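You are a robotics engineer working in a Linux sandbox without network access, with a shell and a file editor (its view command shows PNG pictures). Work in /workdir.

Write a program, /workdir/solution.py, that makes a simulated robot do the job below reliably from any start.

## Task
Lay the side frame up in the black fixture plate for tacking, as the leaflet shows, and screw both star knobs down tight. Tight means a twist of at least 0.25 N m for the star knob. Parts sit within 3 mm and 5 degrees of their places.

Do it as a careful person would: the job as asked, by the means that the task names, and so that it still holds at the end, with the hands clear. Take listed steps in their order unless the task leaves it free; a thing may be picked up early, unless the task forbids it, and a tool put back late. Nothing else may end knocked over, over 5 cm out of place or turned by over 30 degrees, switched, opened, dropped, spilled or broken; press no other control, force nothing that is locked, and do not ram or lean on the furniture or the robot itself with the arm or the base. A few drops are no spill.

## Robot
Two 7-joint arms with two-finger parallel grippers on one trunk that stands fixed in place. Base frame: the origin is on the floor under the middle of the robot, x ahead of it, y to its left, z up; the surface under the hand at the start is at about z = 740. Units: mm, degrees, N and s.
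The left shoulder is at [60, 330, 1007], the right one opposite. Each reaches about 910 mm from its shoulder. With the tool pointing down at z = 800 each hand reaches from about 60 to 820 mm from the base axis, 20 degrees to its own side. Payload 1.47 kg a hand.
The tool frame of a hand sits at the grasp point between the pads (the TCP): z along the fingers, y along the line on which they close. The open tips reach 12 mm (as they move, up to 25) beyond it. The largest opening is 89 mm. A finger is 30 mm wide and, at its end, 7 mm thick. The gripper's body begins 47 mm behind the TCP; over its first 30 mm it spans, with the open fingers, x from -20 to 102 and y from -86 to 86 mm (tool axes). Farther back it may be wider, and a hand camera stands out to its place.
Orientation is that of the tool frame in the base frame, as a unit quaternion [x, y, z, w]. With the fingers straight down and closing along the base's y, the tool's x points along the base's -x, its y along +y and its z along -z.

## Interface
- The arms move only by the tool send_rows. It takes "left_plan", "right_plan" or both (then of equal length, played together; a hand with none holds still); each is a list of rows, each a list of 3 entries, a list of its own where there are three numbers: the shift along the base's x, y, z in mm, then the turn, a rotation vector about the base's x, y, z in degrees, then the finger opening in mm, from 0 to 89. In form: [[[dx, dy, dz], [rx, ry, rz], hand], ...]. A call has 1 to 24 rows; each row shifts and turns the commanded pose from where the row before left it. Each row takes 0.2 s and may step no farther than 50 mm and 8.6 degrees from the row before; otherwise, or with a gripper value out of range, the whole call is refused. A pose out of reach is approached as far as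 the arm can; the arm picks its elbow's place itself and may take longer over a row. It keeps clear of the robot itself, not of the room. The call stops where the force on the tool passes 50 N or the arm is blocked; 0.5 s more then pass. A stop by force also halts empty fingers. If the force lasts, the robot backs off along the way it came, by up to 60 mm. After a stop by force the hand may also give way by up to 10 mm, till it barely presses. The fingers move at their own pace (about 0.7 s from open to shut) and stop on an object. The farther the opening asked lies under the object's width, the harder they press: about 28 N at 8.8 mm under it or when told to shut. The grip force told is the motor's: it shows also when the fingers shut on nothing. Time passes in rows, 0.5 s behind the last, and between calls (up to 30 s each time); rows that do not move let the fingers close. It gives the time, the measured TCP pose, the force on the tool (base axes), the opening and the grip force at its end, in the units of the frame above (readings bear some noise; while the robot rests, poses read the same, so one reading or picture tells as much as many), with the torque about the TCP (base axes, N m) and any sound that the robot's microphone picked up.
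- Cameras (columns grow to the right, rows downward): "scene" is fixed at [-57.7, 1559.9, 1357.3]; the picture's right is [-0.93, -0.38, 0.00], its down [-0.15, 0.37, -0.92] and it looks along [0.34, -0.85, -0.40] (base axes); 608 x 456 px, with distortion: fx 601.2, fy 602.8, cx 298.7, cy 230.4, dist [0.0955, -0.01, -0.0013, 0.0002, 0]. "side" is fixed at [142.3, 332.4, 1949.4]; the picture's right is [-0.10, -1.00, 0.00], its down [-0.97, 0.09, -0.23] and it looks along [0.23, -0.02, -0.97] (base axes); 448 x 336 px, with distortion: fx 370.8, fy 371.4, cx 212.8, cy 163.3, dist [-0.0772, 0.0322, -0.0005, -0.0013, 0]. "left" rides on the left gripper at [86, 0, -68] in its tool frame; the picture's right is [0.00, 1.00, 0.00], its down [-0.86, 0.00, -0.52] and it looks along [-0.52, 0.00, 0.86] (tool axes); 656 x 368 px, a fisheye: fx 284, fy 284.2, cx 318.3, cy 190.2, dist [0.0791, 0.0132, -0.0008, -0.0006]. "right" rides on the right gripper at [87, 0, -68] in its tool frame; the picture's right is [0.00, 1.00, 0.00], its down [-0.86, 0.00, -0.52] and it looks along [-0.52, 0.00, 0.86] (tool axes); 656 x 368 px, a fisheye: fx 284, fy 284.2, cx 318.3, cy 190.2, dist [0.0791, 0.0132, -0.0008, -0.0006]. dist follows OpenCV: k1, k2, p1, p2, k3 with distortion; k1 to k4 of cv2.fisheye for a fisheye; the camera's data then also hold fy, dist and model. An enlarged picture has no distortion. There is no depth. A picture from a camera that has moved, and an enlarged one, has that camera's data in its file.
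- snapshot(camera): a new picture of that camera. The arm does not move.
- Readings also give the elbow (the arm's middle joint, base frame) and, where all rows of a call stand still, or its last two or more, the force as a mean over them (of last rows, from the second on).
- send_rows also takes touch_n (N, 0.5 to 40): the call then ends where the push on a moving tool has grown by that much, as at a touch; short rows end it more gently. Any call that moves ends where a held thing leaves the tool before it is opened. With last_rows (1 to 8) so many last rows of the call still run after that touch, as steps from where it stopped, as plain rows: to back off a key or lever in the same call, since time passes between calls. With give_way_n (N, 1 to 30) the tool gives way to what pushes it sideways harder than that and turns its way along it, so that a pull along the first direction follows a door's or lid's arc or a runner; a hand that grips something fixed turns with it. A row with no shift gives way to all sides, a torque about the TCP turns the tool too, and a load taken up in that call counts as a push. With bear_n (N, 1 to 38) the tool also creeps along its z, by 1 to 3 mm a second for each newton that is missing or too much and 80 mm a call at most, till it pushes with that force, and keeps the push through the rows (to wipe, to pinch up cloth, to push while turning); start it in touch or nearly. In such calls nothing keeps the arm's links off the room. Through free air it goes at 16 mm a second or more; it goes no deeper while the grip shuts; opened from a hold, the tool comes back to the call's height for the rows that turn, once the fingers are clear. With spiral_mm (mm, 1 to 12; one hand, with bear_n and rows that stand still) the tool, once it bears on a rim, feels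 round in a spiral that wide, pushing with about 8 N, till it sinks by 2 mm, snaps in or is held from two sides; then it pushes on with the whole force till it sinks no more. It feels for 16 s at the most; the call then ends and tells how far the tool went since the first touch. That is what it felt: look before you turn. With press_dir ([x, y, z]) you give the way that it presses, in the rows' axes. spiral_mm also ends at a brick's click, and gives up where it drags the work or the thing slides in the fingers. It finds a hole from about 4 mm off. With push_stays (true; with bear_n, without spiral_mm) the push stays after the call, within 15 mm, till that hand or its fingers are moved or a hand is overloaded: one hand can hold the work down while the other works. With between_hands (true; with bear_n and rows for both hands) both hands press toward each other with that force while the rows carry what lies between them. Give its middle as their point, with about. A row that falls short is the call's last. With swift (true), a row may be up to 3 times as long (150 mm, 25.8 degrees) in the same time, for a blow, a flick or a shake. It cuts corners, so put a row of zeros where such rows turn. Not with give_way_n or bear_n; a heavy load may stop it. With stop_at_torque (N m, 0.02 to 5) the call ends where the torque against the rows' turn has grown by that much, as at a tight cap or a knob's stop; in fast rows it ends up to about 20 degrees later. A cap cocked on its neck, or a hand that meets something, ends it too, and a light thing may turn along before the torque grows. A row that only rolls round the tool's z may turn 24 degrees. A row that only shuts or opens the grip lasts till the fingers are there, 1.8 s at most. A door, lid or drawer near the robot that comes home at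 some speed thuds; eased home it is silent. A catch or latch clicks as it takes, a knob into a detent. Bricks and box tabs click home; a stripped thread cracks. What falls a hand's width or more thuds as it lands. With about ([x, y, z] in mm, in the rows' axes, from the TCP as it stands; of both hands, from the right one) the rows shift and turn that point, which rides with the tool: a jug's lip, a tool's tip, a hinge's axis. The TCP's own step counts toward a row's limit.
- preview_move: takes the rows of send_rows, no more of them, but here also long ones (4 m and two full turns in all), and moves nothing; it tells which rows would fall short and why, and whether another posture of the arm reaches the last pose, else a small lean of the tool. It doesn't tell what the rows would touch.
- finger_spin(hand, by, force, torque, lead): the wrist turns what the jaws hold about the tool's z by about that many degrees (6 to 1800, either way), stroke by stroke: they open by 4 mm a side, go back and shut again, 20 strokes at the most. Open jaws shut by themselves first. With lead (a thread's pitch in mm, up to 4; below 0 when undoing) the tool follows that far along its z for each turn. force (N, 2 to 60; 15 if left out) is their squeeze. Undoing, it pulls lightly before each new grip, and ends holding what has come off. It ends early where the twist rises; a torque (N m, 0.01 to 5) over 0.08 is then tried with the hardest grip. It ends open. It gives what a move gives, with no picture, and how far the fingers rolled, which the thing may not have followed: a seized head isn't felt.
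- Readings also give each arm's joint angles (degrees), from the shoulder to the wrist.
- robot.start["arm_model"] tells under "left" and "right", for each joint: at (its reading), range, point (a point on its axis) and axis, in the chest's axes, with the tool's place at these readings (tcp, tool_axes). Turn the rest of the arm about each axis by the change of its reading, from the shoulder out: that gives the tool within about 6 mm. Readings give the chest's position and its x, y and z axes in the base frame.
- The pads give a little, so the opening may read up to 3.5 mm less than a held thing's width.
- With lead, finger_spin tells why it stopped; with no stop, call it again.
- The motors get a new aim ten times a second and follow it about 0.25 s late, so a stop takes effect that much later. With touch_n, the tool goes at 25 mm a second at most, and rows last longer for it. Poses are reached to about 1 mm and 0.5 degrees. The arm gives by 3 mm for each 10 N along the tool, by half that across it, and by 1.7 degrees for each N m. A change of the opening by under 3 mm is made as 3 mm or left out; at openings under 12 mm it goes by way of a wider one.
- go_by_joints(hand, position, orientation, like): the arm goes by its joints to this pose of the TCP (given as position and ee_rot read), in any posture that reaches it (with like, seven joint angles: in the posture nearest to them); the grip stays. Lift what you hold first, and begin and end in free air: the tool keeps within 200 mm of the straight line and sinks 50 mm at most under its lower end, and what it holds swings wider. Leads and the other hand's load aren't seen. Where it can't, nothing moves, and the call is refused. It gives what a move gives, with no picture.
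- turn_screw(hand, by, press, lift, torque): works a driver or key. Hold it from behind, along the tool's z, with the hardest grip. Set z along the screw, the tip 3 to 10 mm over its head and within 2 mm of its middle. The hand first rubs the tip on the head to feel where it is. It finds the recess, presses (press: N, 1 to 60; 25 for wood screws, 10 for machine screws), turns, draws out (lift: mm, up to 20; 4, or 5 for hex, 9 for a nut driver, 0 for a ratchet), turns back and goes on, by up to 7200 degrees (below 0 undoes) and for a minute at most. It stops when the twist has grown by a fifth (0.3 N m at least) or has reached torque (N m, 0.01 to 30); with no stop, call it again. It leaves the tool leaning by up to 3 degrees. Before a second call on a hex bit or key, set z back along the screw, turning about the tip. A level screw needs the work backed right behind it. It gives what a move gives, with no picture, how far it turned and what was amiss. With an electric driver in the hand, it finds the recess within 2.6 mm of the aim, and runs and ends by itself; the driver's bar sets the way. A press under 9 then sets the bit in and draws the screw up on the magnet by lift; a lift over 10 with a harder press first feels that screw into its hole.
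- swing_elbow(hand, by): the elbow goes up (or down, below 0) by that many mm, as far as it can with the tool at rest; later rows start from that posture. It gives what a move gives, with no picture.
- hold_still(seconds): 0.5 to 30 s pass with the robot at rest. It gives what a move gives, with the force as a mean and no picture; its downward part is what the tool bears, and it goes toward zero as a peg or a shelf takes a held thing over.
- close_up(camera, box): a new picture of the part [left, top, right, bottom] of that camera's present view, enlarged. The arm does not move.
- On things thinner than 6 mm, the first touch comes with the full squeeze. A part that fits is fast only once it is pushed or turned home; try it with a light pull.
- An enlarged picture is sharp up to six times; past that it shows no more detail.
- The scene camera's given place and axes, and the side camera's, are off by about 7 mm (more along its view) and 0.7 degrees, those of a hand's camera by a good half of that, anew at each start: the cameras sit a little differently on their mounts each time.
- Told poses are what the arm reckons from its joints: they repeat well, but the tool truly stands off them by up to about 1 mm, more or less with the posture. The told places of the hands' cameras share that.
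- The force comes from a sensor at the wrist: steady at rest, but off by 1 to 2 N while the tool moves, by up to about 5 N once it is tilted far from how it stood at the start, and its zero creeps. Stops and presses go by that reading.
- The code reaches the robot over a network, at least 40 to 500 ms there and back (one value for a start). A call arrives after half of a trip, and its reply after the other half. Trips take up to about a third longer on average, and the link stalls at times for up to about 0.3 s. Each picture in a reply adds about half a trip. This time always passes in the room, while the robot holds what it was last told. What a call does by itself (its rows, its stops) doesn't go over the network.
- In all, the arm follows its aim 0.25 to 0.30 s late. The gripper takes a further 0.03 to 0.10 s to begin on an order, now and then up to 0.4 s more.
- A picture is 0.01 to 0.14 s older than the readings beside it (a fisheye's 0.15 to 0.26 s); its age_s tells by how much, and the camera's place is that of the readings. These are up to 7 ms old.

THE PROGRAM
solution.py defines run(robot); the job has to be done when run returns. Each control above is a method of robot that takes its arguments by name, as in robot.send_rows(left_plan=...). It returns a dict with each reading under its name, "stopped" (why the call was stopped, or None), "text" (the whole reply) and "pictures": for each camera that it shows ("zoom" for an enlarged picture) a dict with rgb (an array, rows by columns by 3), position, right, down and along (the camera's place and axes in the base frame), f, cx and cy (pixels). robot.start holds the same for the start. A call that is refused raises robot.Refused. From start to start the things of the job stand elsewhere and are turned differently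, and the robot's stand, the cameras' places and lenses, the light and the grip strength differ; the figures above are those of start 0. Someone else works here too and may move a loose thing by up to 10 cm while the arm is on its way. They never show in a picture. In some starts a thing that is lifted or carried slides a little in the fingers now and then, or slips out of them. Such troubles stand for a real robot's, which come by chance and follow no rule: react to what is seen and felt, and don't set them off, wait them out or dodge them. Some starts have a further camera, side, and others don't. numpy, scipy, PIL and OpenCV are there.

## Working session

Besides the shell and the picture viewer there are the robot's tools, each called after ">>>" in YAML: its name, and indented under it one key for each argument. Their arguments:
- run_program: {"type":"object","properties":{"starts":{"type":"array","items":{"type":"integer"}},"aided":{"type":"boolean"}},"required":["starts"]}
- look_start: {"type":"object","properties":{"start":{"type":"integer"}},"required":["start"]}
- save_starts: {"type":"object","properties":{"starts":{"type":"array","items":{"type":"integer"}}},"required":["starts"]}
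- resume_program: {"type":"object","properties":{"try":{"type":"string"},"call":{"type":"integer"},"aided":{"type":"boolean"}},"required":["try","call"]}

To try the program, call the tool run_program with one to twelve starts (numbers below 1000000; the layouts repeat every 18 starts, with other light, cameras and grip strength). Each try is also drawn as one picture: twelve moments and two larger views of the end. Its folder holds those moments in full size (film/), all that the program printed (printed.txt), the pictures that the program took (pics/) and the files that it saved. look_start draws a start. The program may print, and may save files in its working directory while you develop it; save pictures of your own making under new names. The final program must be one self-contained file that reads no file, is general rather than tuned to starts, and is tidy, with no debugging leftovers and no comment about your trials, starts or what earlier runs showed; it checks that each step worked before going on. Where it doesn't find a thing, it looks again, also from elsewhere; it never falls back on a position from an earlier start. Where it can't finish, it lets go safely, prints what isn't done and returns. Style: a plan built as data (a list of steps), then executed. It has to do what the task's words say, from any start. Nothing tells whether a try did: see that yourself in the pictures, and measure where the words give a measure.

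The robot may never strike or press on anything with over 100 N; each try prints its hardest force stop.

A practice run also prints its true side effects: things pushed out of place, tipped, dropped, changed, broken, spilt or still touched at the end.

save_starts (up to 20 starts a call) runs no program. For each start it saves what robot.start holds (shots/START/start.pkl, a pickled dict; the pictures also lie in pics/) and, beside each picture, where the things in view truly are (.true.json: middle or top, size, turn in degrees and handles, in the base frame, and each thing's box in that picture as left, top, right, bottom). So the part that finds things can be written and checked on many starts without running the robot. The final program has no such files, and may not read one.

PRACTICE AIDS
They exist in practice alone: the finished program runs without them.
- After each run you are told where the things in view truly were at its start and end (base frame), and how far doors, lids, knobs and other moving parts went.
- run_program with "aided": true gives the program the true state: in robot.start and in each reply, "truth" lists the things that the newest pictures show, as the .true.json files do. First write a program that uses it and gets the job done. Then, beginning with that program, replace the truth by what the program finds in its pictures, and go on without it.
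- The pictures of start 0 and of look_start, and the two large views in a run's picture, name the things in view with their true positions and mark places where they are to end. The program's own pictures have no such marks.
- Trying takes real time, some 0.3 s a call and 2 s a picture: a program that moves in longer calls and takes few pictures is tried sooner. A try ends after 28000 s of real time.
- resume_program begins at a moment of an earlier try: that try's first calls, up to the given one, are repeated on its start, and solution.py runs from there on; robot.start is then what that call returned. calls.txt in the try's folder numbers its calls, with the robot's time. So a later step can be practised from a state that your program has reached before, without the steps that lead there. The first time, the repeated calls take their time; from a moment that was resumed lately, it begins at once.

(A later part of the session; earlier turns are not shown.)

>>> run_program:
  starts: [158,159,160,161,162,163]

```text
start 158: the program ran to its end; ended at 1402 s after 675 calls; force stops 0; side effects: none; picture: runs/050_start158/film.png
truly, at the start (base frame, mm): locating pin middle [683.0, 130.0, 782.0], turned -82.0 degrees; corner gusset middle [384.0, 347.0, 751.0], turned -93.0 degrees; locating pin middle [533.0, -349.0, 782.0], turned -30.0 degrees; corner gusset middle [509.0, 351.0, 751.0], turned 124.0 degrees; locating pin middle [684.0, -215.0, 782.0], turned -120.0 degrees; corner gusset middle [644.0, 359.0, 751.0], turned 106.0 degrees; locating pin middle [786.0, -266.0, 782.0], turned -53.0 degrees; corner gusset middle [356.0, 93.0, 751.0], turned -24.0 degrees; short cross tube middle [392.0, -136.0, 760.0], turned 9.0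 degrees; short cross tube middle [395.0, -439.0, 760.0], turned -6.0 degrees; short cross tube middle [436.0, -331.0, 760.0], turned -69.0 degrees; drilled rail middle [491.0, 466.0, 760.0], turned -3.0 degrees; clamp bar middle [514.0, -217.0, 747.0], turned -86.0 degrees; thrust collar middle [369.0, 270.0, 746.0], turned 68.0 degrees; drilled rail middle [681.0, 574.0, 760.0], turned 13.0 degrees; clamp bar middle [579.0, -225.0, 747.0], turned -87.0 degrees
truly, at the end (base frame, mm): locating pin middle [635.0, 240.0, 789.0], turned -68.0 degrees; corner gusset middle [493.0, -19.0, 824.0], turned -177.0 degrees; locating pin middle [635.0, -39.0, 789.0], turned 14.0 degrees; corner gusset middle [495.0, 220.0, 824.0], turned 90.0 degrees; locating pin middle [475.0, 240.0, 789.0], turned -70.0 degrees; corner gusset middle [615.0, -20.0, 824.0], turned -90.0 degrees; locating pin middle [475.0, -40.0, 789.0], turned -16.0 degrees; corner gusset middle [616.0, 220.0, 824.0], turned 0.0 degrees; short cross tube middle [556.0, 240.0, 793.0], turned 0.0 degrees; short cross tube middle [555.0, -40.0, 793.0], turned 0.0 degrees; short cross tube middle [555.0, 101.0, 793.0], turned 0.0 degrees; drilled rail middle [475.0, 101.0, 793.0], turned -90.0 degrees; clamp bar middle [556.0, 162.0, 820.0], turned 1.0 degrees; thrust collar middle [555.0, 38.0, 833.0], turned 53.0 degrees; drilled rail middle [636.0, 101.0, 793.0], turned -90.0 degrees; clamp bar middle [554.0, 38.0, 820.0], turned 0.0 degrees
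gusset (80, -140): the gusset slipped out of the fingers
star knob (0, -62): the star knob was dropped for a test

start 159: the program ran to its end; ended at 2197 s after 985 calls; force stops 0; side effects: none; picture: runs/050_start159/film.png
truly, at the start (base frame, mm): locating pin middle [737.0, 22.0, 782.0], turned 85.0 degrees; corner gusset middle [437.0, 550.0, 751.0], turned -81.0 degrees; locating pin middle [746.0, 143.0, 782.0], turned 16.0 degrees; corner gusset middle [574.0, 493.0, 751.0], turned -87.0 degrees; locating pin middle [465.0, -237.0, 782.0], turned 46.0 degrees; corner gusset middle [716.0, 472.0, 751.0], turned 12.0 degrees; locating pin middle [798.0, -54.0, 782.0], turned 174.0 degrees; corner gusset middle [442.0, 253.0, 751.0], turned 120.0 degrees; short cross tube middle [596.0, -272.0, 760.0], turned 29.0 degrees; short cross tube middle [438.0, -93.0, 760.0], turned 3.0 degrees; short cross tube middle [476.0, -160.0, 760.0], turned 5.0 degrees; drilled rail middle [661.0, 617.0, 760.0], turned 3.0 degrees; clamp bar middle [574.0, -46.0, 747.0], turned -94.0 degrees; thrust collar middle [461.0, 136.0, 746.0], turned -139.0 degrees; drilled rail middle [582.0, 738.0, 760.0], turned 167.0 degrees; clamp bar middle [633.0, -61.0, 747.0], turned -89.0 degrees
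truly, at the end (base frame, mm): locating pin middle [525.0, 390.0, 789.0], turned 109.0 degrees; corner gusset middle [665.0, 369.0, 824.0], turned 0.0 degrees; locating pin middle [685.0, 110.0, 789.0], turned 15.0 degrees; corner gusset middle [665.0, 130.0, 824.0], turned -90.0 degrees; locating pin middle [685.0, 390.0, 789.0], turned 105.0 degrees; corner gusset middle [544.0, 369.0, 824.0], turned 90.0 degrees; locating pin middle [525.0, 110.0, 789.0], turned 161.0 degrees; corner gusset middle [545.0, 130.0, 824.0], turned -180.0 degrees; short cross tube middle [605.0, 111.0, 793.0], turned 0.0 degrees; short cross tube middle [606.0, 390.0, 793.0], turned 0.0 degrees; short cross tube middle [606.0, 250.0, 793.0], turned 0.0 degrees; drilled rail middle [685.0, 250.0, 793.0], turned -90.0 degrees; clamp bar middle [605.0, 312.0, 820.0], turned 0.0 degrees; thrust collar middle [605.0, 188.0, 833.0], turned -135.0 degrees; drilled rail middle [524.0, 249.0, 793.0], turned 90.0 degrees; clamp bar middle [606.0, 188.0, 820.0], turned 0.0 degrees
gusset (-80, 140): the gusset slipped out of the fingers
collar (0, 62): the collar was dropped for a test
collar (0, 62): the collar is not in its place
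collar (0, -62): the collar slipped out of the fingers

start 160: the program ran to its end; ended at 2434 s after 1087 calls; force stops 0; side effects: fx knob0 is still touched; picture: runs/050_start160/film.png
truly, at the start (base frame, mm): locating pin middle [254.0, 36.0, 782.0], turned 160.0 degrees; corner gusset middle [293.0, 385.0, 751.0], turned -175.0 degrees; locating pin middle [580.0, -207.0, 782.0], turned 85.0 degrees; corner gusset middle [419.0, 407.0, 751.0], turned 162.0 degrees; locating pin middle [605.0, -159.0, 782.0], turned 149.0 degrees; corner gusset middle [606.0, 417.0, 751.0], turned -164.0 degrees; locating pin middle [380.0, -52.0, 782.0], turned -46.0 degrees; corner gusset middle [290.0, 165.0, 751.0], turned 100.0 degrees; short cross tube middle [271.0, -104.0, 760.0], turned 6.0 degrees; short cross tube middle [278.0, -353.0, 760.0], turned 163.0 degrees; short cross tube middle [523.0, -373.0, 760.0], turned 167.0 degrees; drilled rail middle [405.0, 510.0, 760.0], turned 0.0 degrees; clamp bar middle [418.0, -180.0, 747.0], turned -90.0 degrees; thrust collar middle [280.0, -22.0, 746.0], turned 58.0 degrees; drilled rail middle [403.0, 659.0, 760.0], turned 170.0 degrees; clamp bar middle [475.0, -157.0, 747.0], turned -90.0 degrees
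truly, at the end (base frame, mm): locating pin middle [535.0, 10.0, 789.0], turned -169.0 degrees; corner gusset middle [395.0, 30.0, 824.0], turned 180.0 degrees; locating pin middle [375.0, 290.0, 789.0], turned 132.0 degrees; corner gusset middle [516.0, 30.0, 824.0], turned -90.0 degrees; locating pin middle [375.0, 10.0, 789.0], turned 149.0 degrees; corner gusset middle [516.0, 270.0, 824.0], turned 0.0 degrees; locating pin middle [535.0, 290.0, 789.0], turned -2.0 degrees; corner gusset middle [395.0, 270.0, 824.0], turned 90.0 degrees; short cross tube middle [455.0, 290.0, 793.0], turned 0.0 degrees; short cross tube middle [455.0, 150.0, 793.0], turned 180.0 degrees; short cross tube middle [456.0, 10.0, 793.0], turned -180.0 degrees; drilled rail middle [536.0, 151.0, 793.0], turned -90.0 degrees; clamp bar middle [454.0, 212.0, 820.0], turned 0.0 degrees; thrust collar middle [455.0, 212.0, 833.0], turned 103.0 degrees; drilled rail middle [375.0, 151.0, 793.0], turned 90.0 degrees; clamp bar middle [456.0, 88.0, 820.0], turned 0.0 degrees
star knob (0, -62): the star knob was dropped for a test
star knob (0, -62): no star knob can be taken
star knob (0, -62): no star knob can be taken
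CRASH ion.py", line 1615, in search
    views = self.look_round(hand, point, 370, FROM_AFAR)
  File "solution.py", line 2210, in _lr2
    if LIMIT and j.working.time - _state.setdefault("t0", j.working.time) > LIMIT: raise SystemError("debug time limit")
                                                                                   ^^^^^^^^^^^^^^^^^^^^^^^^^^^^^^^^^^^^^
SystemError: debug time limit

start 161: the program ran to its end; ended at 2035 s after 921 calls; force stops 0; side effects: none; picture: runs/050_start161/film.png
truly, at the start (base frame, mm): locating pin middle [305.0, -48.0, 782.0], turned 11.0 degrees; corner gusset middle [273.0, 361.0, 751.0], turned -100.0 degrees; locating pin middle [602.0, 35.0, 782.0], turned -22.0 degrees; corner gusset middle [416.0, 366.0, 751.0], turned -80.0 degrees; locating pin middle [551.0, -372.0, 782.0], turned 59.0 degrees; corner gusset middle [533.0, 360.0, 751.0], turned -161.0 degrees; locating pin middle [576.0, -321.0, 782.0], turned 75.0 degrees; corner gusset middle [300.0, 87.0, 751.0], turned 91.0 degrees; short cross tube middle [413.0, -396.0, 760.0], turned -35.0 degrees; short cross tube middle [601.0, -120.0, 760.0], turned 87.0 degrees; short cross tube middle [285.0, -383.0, 760.0], turned -127.0 degrees; drilled rail middle [373.0, 450.0, 760.0], turned 0.0 degrees; clamp bar middle [303.0, -227.0, 747.0], turned 156.0 degrees; thrust collar middle [282.0, 181.0, 746.0], turned 88.0 degrees; drilled rail middle [449.0, 551.0, 760.0], turned 13.0 degrees; clamp bar middle [452.0, -189.0, 747.0], turned -96.0 degrees
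truly, at the end (base frame, mm): locating pin middle [535.0, -40.0, 789.0], turned 30.0 degrees; corner gusset middle [395.0, -19.0, 824.0], turned -180.0 degrees; locating pin middle [535.0, 240.0, 789.0], turned -6.0 degrees; corner gusset middle [516.0, 221.0, 824.0], turned 0.0 degrees; locating pin middle [375.0, -40.0, 789.0], turned 102.0 degrees; corner gusset middle [516.0, -20.0, 824.0], turned -90.0 degrees; locating pin middle [375.0, 240.0, 789.0], turned 135.0 degrees; corner gusset middle [395.0, 220.0, 824.0], turned 90.0 degrees; short cross tube middle [455.0, -40.0, 793.0], turned 0.0 degrees; short cross tube middle [456.0, 240.0, 793.0], turned 180.0 degrees; short cross tube middle [456.0, 100.0, 793.0], turned 0.0 degrees; drilled rail middle [375.0, 100.0, 793.0], turned -90.0 degrees; clamp bar middle [456.0, 162.0, 820.0], turned 180.0 degrees; thrust collar middle [455.0, 38.0, 833.0], turned 128.0 degrees; drilled rail middle [536.0, 101.0, 793.0], turned -90.0 degrees; clamp bar middle [456.0, 38.0, 820.0], turned 0.0 degrees
rail (80, 0): the rail is no longer where it was
collar (0, 62): the collar was dropped for a test
collar (0, 62): the collar slipped out of the fingers
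collar (0, 62): the fingers did not shut on the collar
collar (0, -62): the collar is no longer where it was
star knob (0, 62): the star knob was dropped for a test

start 162: the program ran to its end; ended at 1449 s after 653 calls; force stops 0; side effects: none; picture: runs/050_start162/film.png
truly, at the start (base frame, mm): locating pin middle [652.0, -133.0, 782.0], turned 151.0 degrees; corner gusset middle [283.0, 575.0, 751.0], turned 131.0 degrees; locating pin middle [377.0, -133.0, 782.0], turned -85.0 degrees; corner gusset middle [406.0, 537.0, 751.0], turned -94.0 degrees; locating pin middle [643.0, 16.0, 782.0], turned 176.0 degrees; corner gusset middle [566.0, 553.0, 751.0], turned -90.0 degrees; locating pin middle [361.0, -89.0, 782.0], turned 118.0 degrees; corner gusset middle [299.0, 274.0, 751.0], turned 116.0 degrees; short cross tube middle [279.0, 55.0, 760.0], turned -24.0 degrees; short cross tube middle [317.0, -34.0, 760.0], turned 5.0 degrees; short cross tube middle [255.0, -172.0, 760.0], turned -69.0 degrees; drilled rail middle [390.0, 816.0, 760.0], turned 172.0 degrees; clamp bar middle [419.0, -4.0, 747.0], turned -95.0 degrees; thrust collar middle [457.0, 650.0, 746.0], turned 3.0 degrees; drilled rail middle [413.0, 728.0, 760.0], turned -1.0 degrees; clamp bar middle [473.0, -55.0, 747.0], turned -93.0 degrees
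truly, at the end (base frame, mm): locating pin middle [376.0, 160.0, 789.0], turned 165.0 degrees; corner gusset middle [396.0, 420.0, 824.0], turned 90.0 degrees; locating pin middle [535.0, 160.0, 789.0], turned -53.0 degrees; corner gusset middle [516.0, 421.0, 824.0], turned 0.0 degrees; locating pin middle [535.0, 440.0, 789.0], turned -140.0 degrees; corner gusset middle [515.0, 180.0, 824.0], turned -90.0 degrees; locating pin middle [375.0, 440.0, 789.0], turned -166.0 degrees; corner gusset middle [396.0, 180.0, 824.0], turned -180.0 degrees; short cross tube middle [456.0, 301.0, 793.0], turned 0.0 degrees; short cross tube middle [456.0, 160.0, 793.0], turned 0.0 degrees; short cross tube middle [455.0, 441.0, 793.0], turned 0.0 degrees; drilled rail middle [375.0, 301.0, 793.0], turned 90.0 degrees; clamp bar middle [456.0, 239.0, 820.0], turned 0.0 degrees; thrust collar middle [455.0, 363.0, 833.0], turned -28.0 degrees; drilled rail middle [536.0, 301.0, 793.0], turned -90.0 degrees; clamp bar middle [456.0, 363.0, 820.0], turned 0.0 degrees
cross tube (0, 140): something near the cross tube has been moved
star knob (0, 62): the star knob was dropped for a test

start 163: the program ran to its end; ended at 1268 s after 605 calls; force stops 0; side effects: none; picture: runs/050_start163/film.png
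truly, at the start (base frame, mm): locating pin middle [613.0, -160.0, 782.0], turned -148.0 degrees; corner gusset middle [286.0, 496.0, 751.0], turned -87.0 degrees; locating pin middle [578.0, 17.0, 782.0], turned -173.0 degrees; corner gusset middle [400.0, 518.0, 751.0], turned -90.0 degrees; locating pin middle [650.0, -12.0, 782.0], turned -23.0 degrees; corner gusset middle [536.0, 499.0, 751.0], turned 110.0 degrees; locating pin middle [300.0, -110.0, 782.0], turned 85.0 degrees; corner gusset middle [296.0, 267.0, 751.0], turned 168.0 degrees; short cross tube middle [295.0, -4.0, 760.0], turned -169.0 degrees; short cross tube middle [387.0, -306.0, 760.0], turned -157.0 degrees; short cross tube middle [407.0, -221.0, 760.0], turned -179.0 degrees; drilled rail middle [393.0, 619.0, 760.0], turned -1.0 degrees; clamp bar middle [407.0, -81.0, 747.0], turned -94.0 degrees; thrust collar middle [205.0, 340.0, 746.0], turned -19.0 degrees; drilled rail middle [396.0, 724.0, 760.0], turned -16.0 degrees; clamp bar middle [471.0, -62.0, 747.0], turned -80.0 degrees
truly, at the end (base frame, mm): locating pin middle [375.0, 110.0, 789.0], turned -147.0 degrees; corner gusset middle [515.0, 371.0, 824.0], turned 0.0 degrees; locating pin middle [375.0, 390.0, 789.0], turned -132.0 degrees; corner gusset middle [515.0, 130.0, 824.0], turned -90.0 degrees; locating pin middle [535.0, 391.0, 789.0], turned 9.0 degrees; corner gusset middle [395.0, 370.0, 824.0], turned 90.0 degrees; locating pin middle [535.0, 110.0, 789.0], turned 113.0 degrees; corner gusset middle [396.0, 131.0, 824.0], turned 180.0 degrees; short cross tube middle [455.0, 390.0, 793.0], turned -180.0 degrees; short cross tube middle [455.0, 111.0, 793.0], turned -180.0 degrees; short cross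 tube middle [454.0, 250.0, 793.0], turned -180.0 degrees; drilled rail middle [535.0, 250.0, 793.0], turned -90.0 degrees; clamp bar middle [455.0, 188.0, 820.0], turned 0.0 degrees; thrust collar middle [455.0, 189.0, 833.0], turned -34.0 degrees; drilled rail middle [375.0, 250.0, 793.0], turned -90.0 degrees; clamp bar middle [456.0, 312.0, 820.0], turned 0.0 degrees
```

```bash
cd /workdir; ls runs | tail -8; ls src; wc -l src/*.py; diff -rq src tmp/src_v13; cat build.sh
```

```text
049_start156
049_start157
050_start158
050_start159
050_start160
050_start161
050_start162
050_start163
a_geom.py
b_parts.py
c_view.py
d_kin.py
e_hand.py
f_tipped.py
g_bench.py
h_plan.py
i_job.py
z_debug.py
   120 src/a_geom.py
   168 src/b_parts.py
   294 src/c_view.py
    91 src/d_kin.py
   357 src/e_hand.py
   110 src/f_tipped.py
    85 src/g_bench.py
   246 src/h_plan.py
   528 src/i_job.py
   213 src/z_debug.py
  2212 total
#!/bin/bash
# build.sh [final] : concatenates src/ into solution.py
cd /workdir
if [ "$1" = final ]; then cat src/[a-y]_*.py > solution.py; else cat src/[a-z]_*.py > solution.py; fi
mkdir -p tmp/b && cd tmp/b && python3 -c "import runpy; runpy.run_path('/workdir/solution.py')" && wc -l /workdir/solution.py
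```

```bash
cd /workdir; cat tr.sh; cat tv.py | head -40; d=$(ls -d runs/050_start160*); ls $d; cat $d/printed.txt | tail -20; wc -l $d/trace.txt; grep -n -i "drop\|inject" $d/trace.txt | head
```

```text
#!/bin/bash
# tr.sh RUN [from [to]]: events of a run by call number
grep -v '    \. \|VIEW\|\[\] \[\]$\|FIT sight\|LOWER.*True' runs/$1/trace.txt | awk -F'[|\\]]' -v a=${2:-0} -v b=${3:-99999} '$2>=a && $2<=b' | sed 's/  */ /g; s/\[ /[/g; s/ (the readings.*//' | cut -c1-${4:-190}
import sys, pickle, cv2, numpy as np
run=sys.argv[1]; nums=[int(a) for a in sys.argv[2:]]
f=open(f'runs/{run}/views.pkl','rb'); vs=[]
try:
    while True: vs.append(pickle.load(f))
except EOFError: pass
ims=[]
for n in nums:
    im=cv2.imdecode(vs[n][0]['rgb'],1)[:,:,::-1].copy()
    s=640/im.shape[1] if len(nums)<=4 else 426/im.shape[1]
    im=cv2.resize(im,None,fx=s,fy=s,interpolation=cv2.INTER_AREA)
    cv2.putText(im,str(n),(5,20),0,0.7,(0,255,255),2); ims.append(im)
c=2 if len(nums)<=4 else 3
while len(ims)%c: ims.append(np.zeros_like(ims[0]))
cv2.imwrite('tmp/a.png',np.vstack([np.hstack(ims[i:i+c]) for i in range(0,len(ims),c)]))
bench.pkl
calls.txt
fallen.pkl
film
film.png
fits.pkl
pics
printed.txt
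solution.py
trace.txt
views.pkl
star knob (0, -62): the star knob was dropped for a test
star knob (0, -62): no star knob can be taken
star knob (0, -62): no star knob can be taken
CRASH ion.py", line 1615, in search
    views = self.look_round(hand, point, 370, FROM_AFAR)
  File "solution.py", line 2210, in _lr2
    if LIMIT and j.working.time - _state.setdefault("t0", j.working.time) > LIMIT: raise SystemError("debug time limit")
                                                                                   ^^^^^^^^^^^^^^^^^^^^^^^^^^^^^^^^^^^^^
SystemError: debug time limit

1401 runs/050_start160/trace.txt
661:[1194|528] INJECTED star knob [396.7  59.  887.6   2.6   0.3]
662:[1194|528] TROUBLE the star knob was dropped for a test
```

```bash
cd /workdir; ./tr.sh 050_start160 515 640 170 | head -70
```

```text
[1159|515] STEP star knob (0, -62)
[1174|519] FIT refit KNOB view 69 d [-0.08 -1.77 0. 0. 0. 0.56] sup [0.83 0.6 ]
[1174|519] MOVE star knob right direct 11.2 pick [304.8 291.3 768.1 18.6 0. ] 49.3 put [454.6 86.3 877.1 0.2 0. ] 49.3
[1177|521] FIT refit KNOB view 70 d [0.7 0.08 0. 0. 0. -0.09] sup [0.92 0.6 ]
[1194|528] INJECTED star knob [396.7 59. 887.6 2.6 0.3]
[1194|528] TROUBLE the star knob was dropped for a test
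[1214|541] SPOT star knob [71, 72, 73] None
[1214|541] SPOT star knob [71, 72, 73] None
[1236|552] FIND star knob [] [0.26, 0.13]
[1236|552] SPOT star knob [74, 75, 76] None
[1236|552] SPOT star knob [74, 75, 76] None
[1261|563] SPOT star knob [77, 78, 79] None
[1261|563] SPOT star knob [77, 78, 79] None
[1286|574] SPOT star knob [80, 81, 82] None
[1286|574] SPOT star knob [80, 81, 82] None
[1314|587] SPOT star knob [83, 84, 85] None
[1314|587] SPOT star knob [83, 84, 85] None
[1338|598] SPOT star knob [86, 87, 88] None
[1338|598] SPOT star knob [86, 87, 88] None
[1362|609] SPOT star knob [89, 90, 91] None
[1362|609] SPOT star knob [89, 90, 91] None
[1382|620] SPOT star knob [92, 93, 94] None
[1382|620] SPOT star knob [92, 93, 94] None
[1410|633] SPOT star knob [95, 96, 97] [188.76 -143.98 745. ]
```

View /workdir/runs/050_start160/film.png

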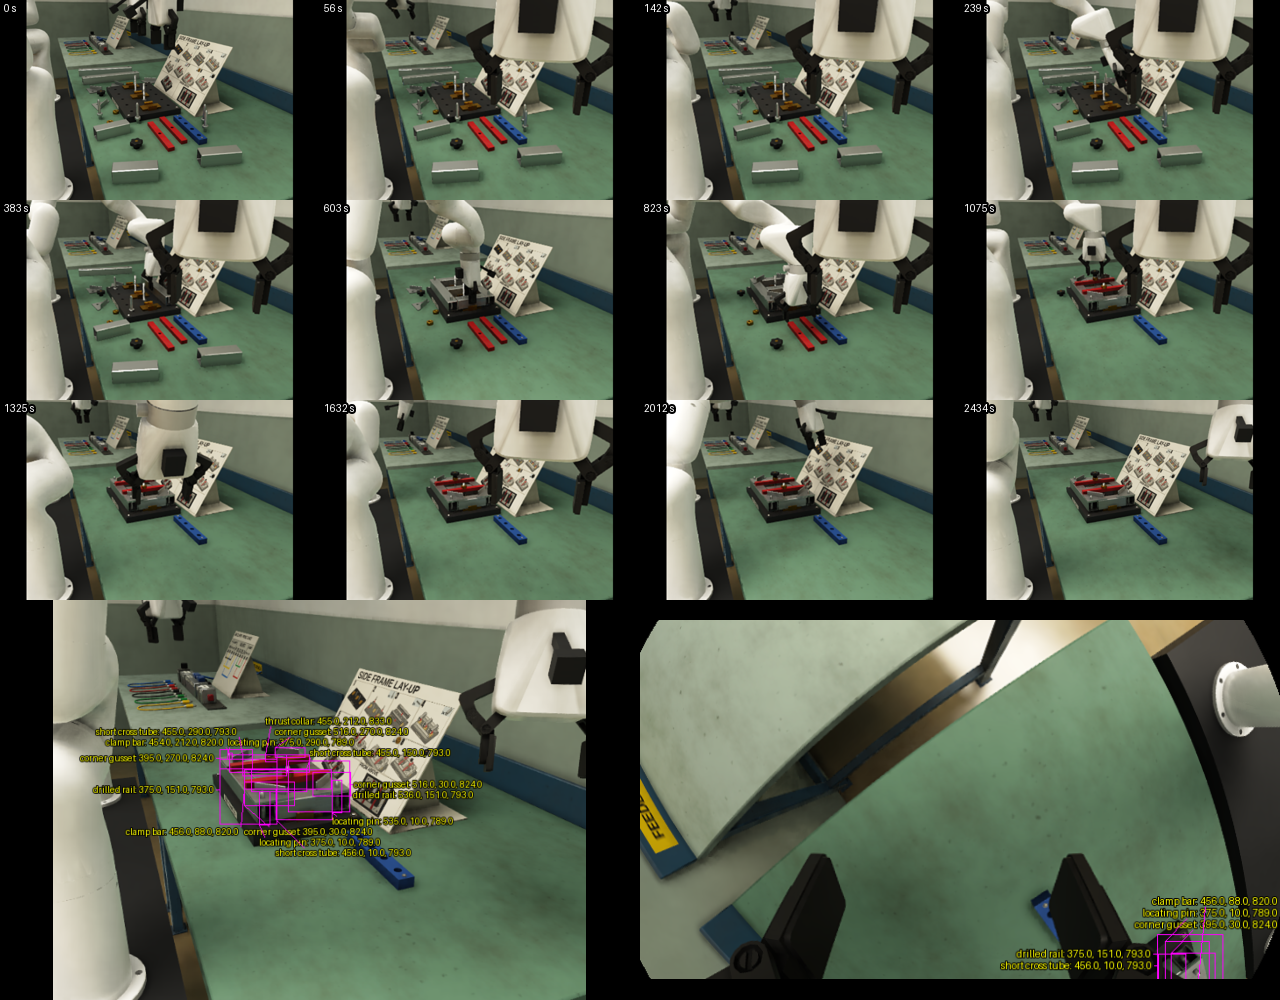

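```bash
cd /workdir; python3 tv.py 050_start160 71 72 73 74; ./build.sh final; python3 lint.py; cp solution.py tmp/solution_final3.py; md5sum solution.py
```

```text
1999 /workdir/solution.py
unused run
unused top run
2e197d20667709bfea81ea828ee19ada  solution.py
```

View /workdir/tmp/a.png

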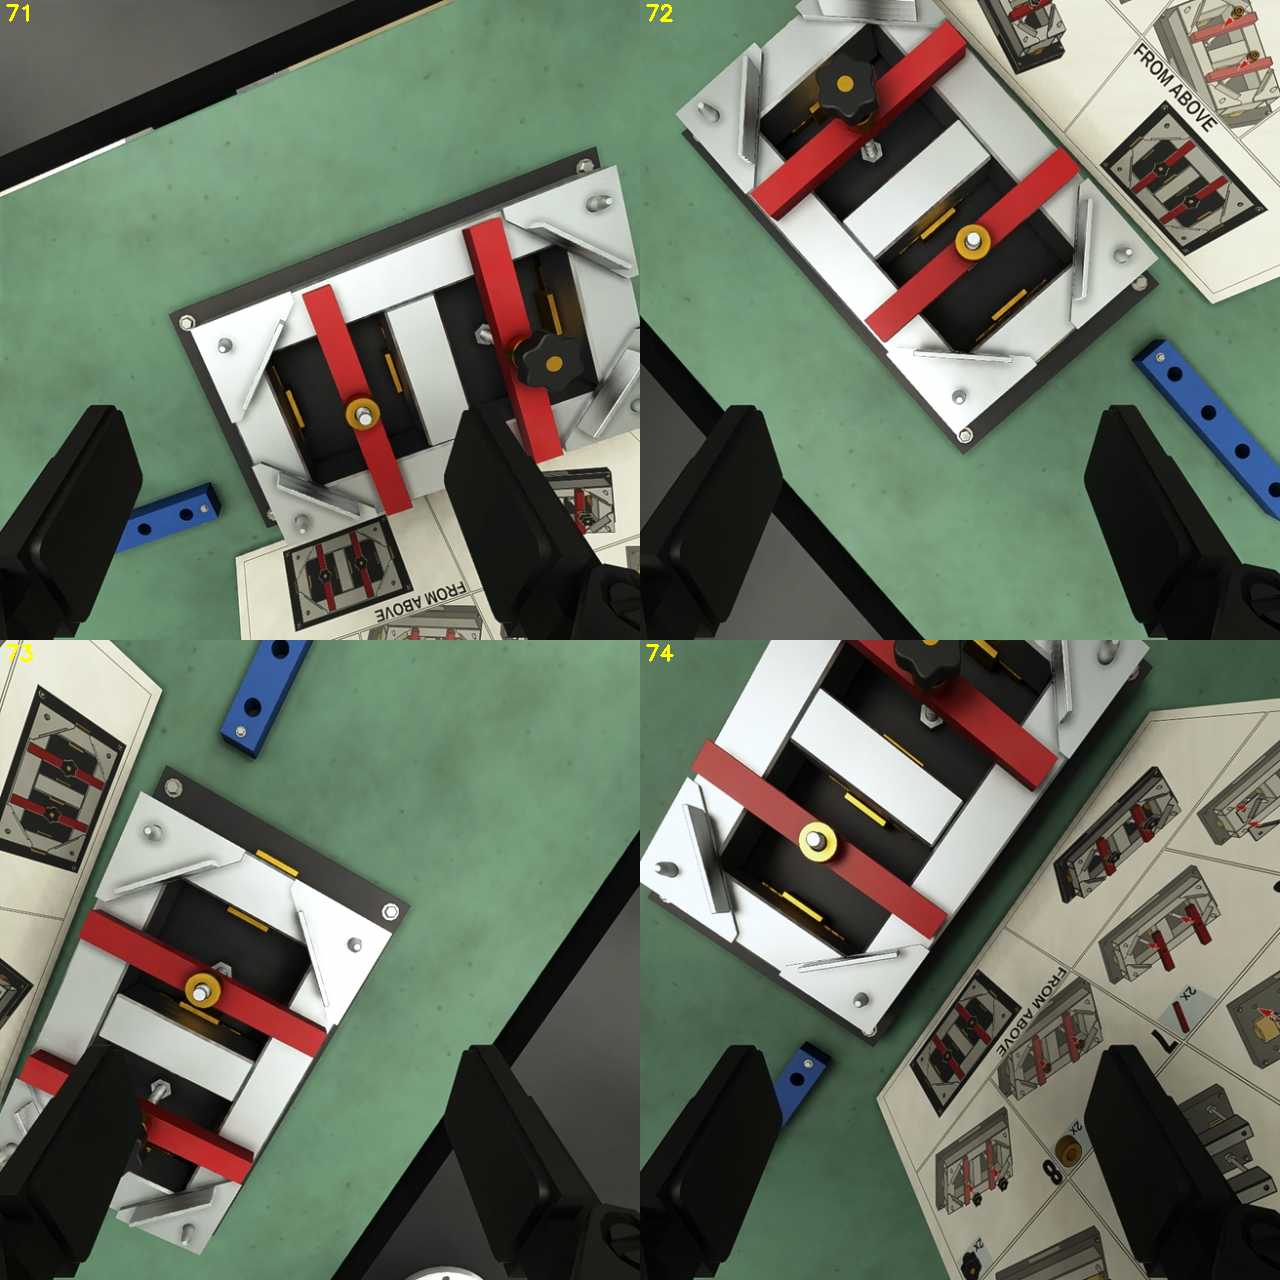

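>>> run_program:
  starts: [234,235,236,237,238,239]

```text
start 234: the program ran to its end; ended at 1436 s after 626 calls; force stops 0; side effects: none; picture: runs/051_start234/film.png
truly, at the start (base frame, mm): locating pin middle [652.0, -133.0, 782.0], turned 151.0 degrees; corner gusset middle [283.0, 575.0, 751.0], turned 131.0 degrees; locating pin middle [377.0, -133.0, 782.0], turned -85.0 degrees; corner gusset middle [406.0, 537.0, 751.0], turned -94.0 degrees; locating pin middle [643.0, 16.0, 782.0], turned 176.0 degrees; corner gusset middle [566.0, 553.0, 751.0], turned -90.0 degrees; locating pin middle [361.0, -89.0, 782.0], turned 118.0 degrees; corner gusset middle [299.0, 274.0, 751.0], turned 116.0 degrees; short cross tube middle [279.0, 55.0, 760.0], turned -24.0 degrees; short cross tube middle [317.0, -34.0, 760.0], turned 5.0 degrees; short cross tube middle [255.0, -172.0, 760.0], turned -69.0 degrees; drilled rail middle [390.0, 816.0, 760.0], turned 172.0 degrees; clamp bar middle [419.0, -4.0, 747.0], turned -95.0 degrees; thrust collar middle [457.0, 650.0, 746.0], turned 3.0 degrees; drilled rail middle [413.0, 728.0, 760.0], turned -1.0 degrees; clamp bar middle [473.0, -55.0, 747.0], turned -93.0 degrees
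truly, at the end (base frame, mm): locating pin middle [375.0, 160.0, 789.0], turned 166.0 degrees; corner gusset middle [395.0, 421.0, 824.0], turned 90.0 degrees; locating pin middle [535.0, 160.0, 789.0], turned -54.0 degrees; corner gusset middle [515.0, 420.0, 824.0], turned 0.0 degrees; locating pin middle [535.0, 440.0, 789.0], turned -138.0 degrees; corner gusset middle [515.0, 181.0, 824.0], turned -90.0 degrees; locating pin middle [375.0, 440.0, 789.0], turned -166.0 degrees; corner gusset middle [395.0, 180.0, 824.0], turned 179.0 degrees; short cross tube middle [456.0, 300.0, 793.0], turned 0.0 degrees; short cross tube middle [456.0, 161.0, 793.0], turned 0.0 degrees; short cross tube middle [457.0, 440.0, 793.0], turned 0.0 degrees; drilled rail middle [375.0, 300.0, 793.0], turned 90.0 degrees; clamp bar middle [456.0, 239.0, 820.0], turned 0.0 degrees; thrust collar middle [455.0, 363.0, 833.0], turned -28.0 degrees; drilled rail middle [536.0, 301.0, 793.0], turned -90.0 degrees; clamp bar middle [455.0, 363.0, 820.0], turned 0.0 degrees
gusset (-80, -140): the gusset is no longer where it was

start 235: the program ran to its end; ended at 1458 s after 621 calls; force stops 0; side effects: none; picture: runs/051_start235/film.png
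truly, at the start (base frame, mm): locating pin middle [613.0, -160.0, 782.0], turned -148.0 degrees; corner gusset middle [286.0, 496.0, 751.0], turned -87.0 degrees; locating pin middle [578.0, 17.0, 782.0], turned -173.0 degrees; corner gusset middle [400.0, 518.0, 751.0], turned -90.0 degrees; locating pin middle [650.0, -12.0, 782.0], turned -23.0 degrees; corner gusset middle [536.0, 499.0, 751.0], turned 110.0 degrees; locating pin middle [300.0, -110.0, 782.0], turned 85.0 degrees; corner gusset middle [296.0, 267.0, 751.0], turned 168.0 degrees; short cross tube middle [295.0, -4.0, 760.0], turned -169.0 degrees; short cross tube middle [387.0, -306.0, 760.0], turned -157.0 degrees; short cross tube middle [407.0, -221.0, 760.0], turned -179.0 degrees; drilled rail middle [393.0, 619.0, 760.0], turned -1.0 degrees; clamp bar middle [407.0, -81.0, 747.0], turned -94.0 degrees; thrust collar middle [205.0, 340.0, 746.0], turned -19.0 degrees; drilled rail middle [396.0, 724.0, 760.0], turned -16.0 degrees; clamp bar middle [471.0, -62.0, 747.0], turned -80.0 degrees
truly, at the end (base frame, mm): locating pin middle [375.0, 110.0, 789.0], turned -148.0 degrees; corner gusset middle [516.0, 370.0, 824.0], turned 0.0 degrees; locating pin middle [535.0, 110.0, 789.0], turned -172.0 degrees; corner gusset middle [395.0, 371.0, 824.0], turned 90.0 degrees; locating pin middle [535.0, 390.0, 789.0], turned 8.0 degrees; corner gusset middle [516.0, 130.0, 824.0], turned -90.0 degrees; locating pin middle [375.0, 390.0, 789.0], turned 159.0 degrees; corner gusset middle [394.0, 130.0, 824.0], turned -179.0 degrees; short cross tube middle [456.0, 391.0, 793.0], turned -180.0 degrees; short cross tube middle [455.0, 111.0, 793.0], turned -180.0 degrees; short cross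 tube middle [456.0, 251.0, 793.0], turned 180.0 degrees; drilled rail middle [536.0, 250.0, 793.0], turned -90.0 degrees; clamp bar middle [455.0, 187.0, 820.0], turned 0.0 degrees; thrust collar middle [455.0, 188.0, 833.0], turned -19.0 degrees; drilled rail middle [375.0, 250.0, 793.0], turned -90.0 degrees; clamp bar middle [456.0, 313.0, 820.0], turned 0.0 degrees
gusset (80, -140): the gusset slipped out of the fingers

start 236: the program ran to its end; ended at 1435 s after 638 calls; force stops 0; side effects: none; picture: runs/051_start236/film.png
truly, at the start (base frame, mm): locating pin middle [360.0, 42.0, 782.0], turned 161.0 degrees; corner gusset middle [262.0, 514.0, 751.0], turned -99.0 degrees; locating pin middle [567.0, 41.0, 782.0], turned -155.0 degrees; corner gusset middle [390.0, 492.0, 751.0], turned -71.0 degrees; locating pin middle [413.0, -221.0, 782.0], turned -1.0 degrees; corner gusset middle [576.0, 514.0, 751.0], turned -110.0 degrees; locating pin middle [635.0, -171.0, 782.0], turned -29.0 degrees; corner gusset middle [233.0, 237.0, 751.0], turned -35.0 degrees; short cross tube middle [214.0, 35.0, 760.0], turned 85.0 degrees; short cross tube middle [289.0, -43.0, 760.0], turned 92.0 degrees; short cross tube middle [318.0, -295.0, 760.0], turned 7.0 degrees; drilled rail middle [475.0, 608.0, 760.0], turned 0.0 degrees; clamp bar middle [423.0, -92.0, 747.0], turned -83.0 degrees; thrust collar middle [320.0, 330.0, 746.0], turned -2.0 degrees; drilled rail middle [456.0, 693.0, 760.0], turned -5.0 degrees; clamp bar middle [482.0, -53.0, 747.0], turned -91.0 degrees
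truly, at the end (base frame, mm): locating pin middle [535.0, 111.0, 789.0], turned 175.0 degrees; corner gusset middle [514.0, 131.0, 824.0], turned -90.0 degrees; locating pin middle [535.0, 391.0, 789.0], turned -125.0 degrees; corner gusset middle [395.0, 370.0, 824.0], turned 90.0 degrees; locating pin middle [375.0, 391.0, 789.0], turned 74.0 degrees; corner gusset middle [514.0, 371.0, 824.0], turned 0.0 degrees; locating pin middle [375.0, 110.0, 789.0], turned -29.0 degrees; corner gusset middle [396.0, 130.0, 824.0], turned 180.0 degrees; short cross tube middle [456.0, 250.0, 793.0], turned 180.0 degrees; short cross tube middle [456.0, 391.0, 793.0], turned 180.0 degrees; short cross tube middle [455.0, 110.0, 793.0], turned 0.0 degrees; drilled rail middle [535.0, 251.0, 793.0], turned -90.0 degrees; clamp bar middle [455.0, 313.0, 820.0], turned 0.0 degrees; thrust collar middle [455.0, 188.0, 833.0], turned -19.0 degrees; drilled rail middle [375.0, 250.0, 793.0], turned -90.0 degrees; clamp bar middle [456.0, 188.0, 820.0], turned 0.0 degrees
star knob (0, -62): the star knob is no longer where it was

start 237: the program ran to its end; ended at 1221 s after 587 calls; force stops 0; side effects: none; picture: runs/051_start237/film.png
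truly, at the start (base frame, mm): locating pin middle [510.0, -71.0, 782.0], turned 91.0 degrees; corner gusset middle [387.0, 535.0, 751.0], turned -93.0 degrees; locating pin middle [767.0, -119.0, 782.0], turned -139.0 degrees; corner gusset middle [491.0, 490.0, 751.0], turned -86.0 degrees; locating pin middle [703.0, 37.0, 782.0], turned -73.0 degrees; corner gusset middle [619.0, 504.0, 751.0], turned 155.0 degrees; locating pin middle [625.0, -222.0, 782.0], turned 130.0 degrees; corner gusset middle [359.0, 243.0, 751.0], turned -135.0 degrees; short cross tube middle [368.0, -16.0, 760.0], turned 0.0 degrees; short cross tube middle [415.0, -80.0, 760.0], turned 0.0 degrees; short cross tube middle [467.0, -141.0, 760.0], turned 2.0 degrees; drilled rail middle [505.0, 610.0, 760.0], turned 0.0 degrees; clamp bar middle [528.0, 33.0, 747.0], turned 178.0 degrees; thrust collar middle [342.0, 344.0, 746.0], turned -85.0 degrees; drilled rail middle [539.0, 732.0, 760.0], turned 10.0 degrees; clamp bar middle [572.0, -80.0, 747.0], turned -90.0 degrees
truly, at the end (base frame, mm): locating pin middle [635.0, 390.0, 789.0], turned 135.0 degrees; corner gusset middle [616.0, 370.0, 824.0], turned 0.0 degrees; locating pin middle [475.0, 110.0, 789.0], turned -108.0 degrees; corner gusset middle [494.0, 129.0, 824.0], turned 180.0 degrees; locating pin middle [635.0, 110.0, 789.0], turned -73.0 degrees; corner gusset middle [496.0, 370.0, 824.0], turned 90.0 degrees; locating pin middle [475.0, 390.0, 789.0], turned -140.0 degrees; corner gusset middle [616.0, 130.0, 824.0], turned -90.0 degrees; short cross tube middle [555.0, 390.0, 793.0], turned 0.0 degrees; short cross tube middle [556.0, 250.0, 793.0], turned 0.0 degrees; short cross tube middle [554.0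, 110.0, 793.0], turned 0.0 degrees; drilled rail middle [475.0, 251.0, 793.0], turned -90.0 degrees; clamp bar middle [556.0, 187.0, 820.0], turned 1.0 degrees; thrust collar middle [555.0, 312.0, 833.0], turned -84.0 degrees; drilled rail middle [636.0, 251.0, 793.0], turned -90.0 degrees; clamp bar middle [555.0, 312.0, 820.0], turned 0.0 degrees

start 238: the program ran to its end; ended at 1294 s after 622 calls; force stops 0; side effects: none; picture: runs/051_start238/film.png
truly, at the start (base frame, mm): locating pin middle [641.0, -264.0, 782.0], turned -43.0 degrees; corner gusset middle [420.0, 524.0, 751.0], turned -101.0 degrees; locating pin middle [608.0, -214.0, 782.0], turned 115.0 degrees; corner gusset middle [738.0, 506.0, 751.0], turned 175.0 degrees; locating pin middle [551.0, 34.0, 782.0], turned 96.0 degrees; corner gusset middle [606.0, 513.0, 751.0], turned 61.0 degrees; locating pin middle [732.0, 71.0, 782.0], turned 175.0 degrees; corner gusset middle [410.0, 278.0, 751.0], turned -76.0 degrees; short cross tube middle [450.0, -14.0, 760.0], turned 1.0 degrees; short cross tube middle [489.0, -89.0, 760.0], turned 0.0 degrees; short cross tube middle [519.0, -193.0, 760.0], turned -111.0 degrees; drilled rail middle [569.0, 612.0, 760.0], turned -1.0 degrees; clamp bar middle [797.0, -103.0, 747.0], turned -50.0 degrees; thrust collar middle [744.0, 292.0, 746.0], turned -99.0 degrees; drilled rail middle [567.0, 731.0, 760.0], turned 6.0 degrees; clamp bar middle [633.0, -89.0, 747.0], turned -88.0 degrees
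truly, at the end (base frame, mm): locating pin middle [524.0, 110.0, 789.0], turned -15.0 degrees; corner gusset middle [665.0, 130.0, 824.0], turned -90.0 degrees; locating pin middle [524.0, 390.0, 789.0], turned 135.0 degrees; corner gusset middle [544.0, 369.0, 824.0], turned 90.0 degrees; locating pin middle [685.0, 390.0, 789.0], turned 135.0 degrees; corner gusset middle [665.0, 369.0, 824.0], turned 0.0 degrees; locating pin middle [685.0, 110.0, 789.0], turned 165.0 degrees; corner gusset middle [544.0, 129.0, 824.0], turned 179.0 degrees; short cross tube middle [606.0, 390.0, 793.0], turned 0.0 degrees; short cross tube middle [606.0, 250.0, 793.0], turned 0.0 degrees; short cross tube middle [603.0, 110.0, 793.0], turned 0.0 degrees; drilled rail middle [685.0, 249.0, 793.0], turned -90.0 degrees; clamp bar middle [604.0, 188.0, 820.0], turned 0.0 degrees; thrust collar middle [605.0, 312.0, 833.0], turned -100.0 degrees; drilled rail middle [524.0, 249.0, 793.0], turned -90.0 degrees; clamp bar middle [604.0, 312.0, 820.0], turned 0.0 degrees

start 239: the program ran to its end; ended at 1255 s after 614 calls; force stops 0; side effects: none; picture: runs/051_start239/film.png
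truly, at the start (base frame, mm): locating pin middle [687.0, 105.0, 782.0], turned 22.0 degrees; corner gusset middle [389.0, 351.0, 751.0], turned 10.0 degrees; locating pin middle [383.0, 56.0, 782.0], turned -106.0 degrees; corner gusset middle [508.0, 400.0, 751.0], turned -109.0 degrees; locating pin middle [403.0, -255.0, 782.0], turned -71.0 degrees; corner gusset middle [620.0, 421.0, 751.0], turned -88.0 degrees; locating pin middle [506.0, -146.0, 782.0], turned 171.0 degrees; corner gusset middle [374.0, 136.0, 751.0], turned 169.0 degrees; short cross tube middle [428.0, -383.0, 760.0], turned -119.0 degrees; short cross tube middle [399.0, -97.0, 760.0], turned -4.0 degrees; short cross tube middle [742.0, -332.0, 760.0], turned -177.0 degrees; drilled rail middle [469.0, 508.0, 760.0], turned -2.0 degrees; clamp bar middle [325.0, -245.0, 747.0], turned -93.0 degrees; thrust collar middle [311.0, 301.0, 746.0], turned 113.0 degrees; drilled rail middle [492.0, 600.0, 760.0], turned 178.0 degrees; clamp bar middle [572.0, -219.0, 747.0], turned -90.0 degrees
truly, at the end (base frame, mm): locating pin middle [474.0, 291.0, 789.0], turned 45.0 degrees; corner gusset middle [614.0, 271.0, 824.0], turned 0.0 degrees; locating pin middle [475.0, 10.0, 789.0], turned -105.0 degrees; corner gusset middle [615.0, 31.0, 824.0], turned -90.0 degrees; locating pin middle [635.0, 11.0, 789.0], turned -45.0 degrees; corner gusset middle [495.0, 271.0, 824.0], turned 90.0 degrees; locating pin middle [635.0, 290.0, 789.0], turned -135.0 degrees; corner gusset middle [495.0, 30.0, 824.0], turned -180.0 degrees; short cross tube middle [556.0, 11.0, 793.0], turned 0.0 degrees; short cross tube middle [555.0, 291.0, 793.0], turned 0.0 degrees; short cross tube middle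 [556.0, 151.0, 793.0], turned -180.0 degrees; drilled rail middle [635.0, 150.0, 793.0], turned -90.0 degrees; clamp bar middle [556.0, 213.0, 820.0], turned 0.0 degrees; thrust collar middle [555.0, 213.0, 833.0], turned 112.0 degrees; drilled rail middle [474.0, 150.0, 793.0], turned 90.0 degrees; clamp bar middle [555.0, 88.0, 820.0], turned 1.0 degrees
gusset (-80, 140): the gusset slipped out of the fingers
```

```bash
cd /workdir; cat last.py | head -30; python3 last.py runs/051*; for d in runs/051*; do echo $d; cat $d/printed.txt; done
```

```text
import sys,glob,cv2,numpy as np
ims=[]
for r in sys.argv[1:]:
    ps=sorted(glob.glob(r+'/pics/*_zoom.png'),key=lambda p:int(p.split('/')[-1].split('_')[0]))
    for p in (ps[-4],ps[-1]):
        im=cv2.resize(cv2.imread(p),(380,380),interpolation=cv2.INTER_AREA); cv2.putText(im,r.split('_')[-1],(5,20),0,0.7,(0,255,255),2); ims.append(im)
while len(ims)%4: ims.append(np.zeros_like(ims[0]))
cv2.imwrite('tmp/a.png',np.vstack([np.hstack(ims[i:i+4]) for i in range(0,len(ims),4)]))
runs/051_start234
gusset (-80, -140): the gusset is no longer where it was
runs/051_start235
gusset (80, -140): the gusset slipped out of the fingers
runs/051_start236
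star knob (0, -62): the star knob is no longer where it was
runs/051_start237
runs/051_start238
runs/051_start239
gusset (-80, 140): the gusset slipped out of the fingers
```

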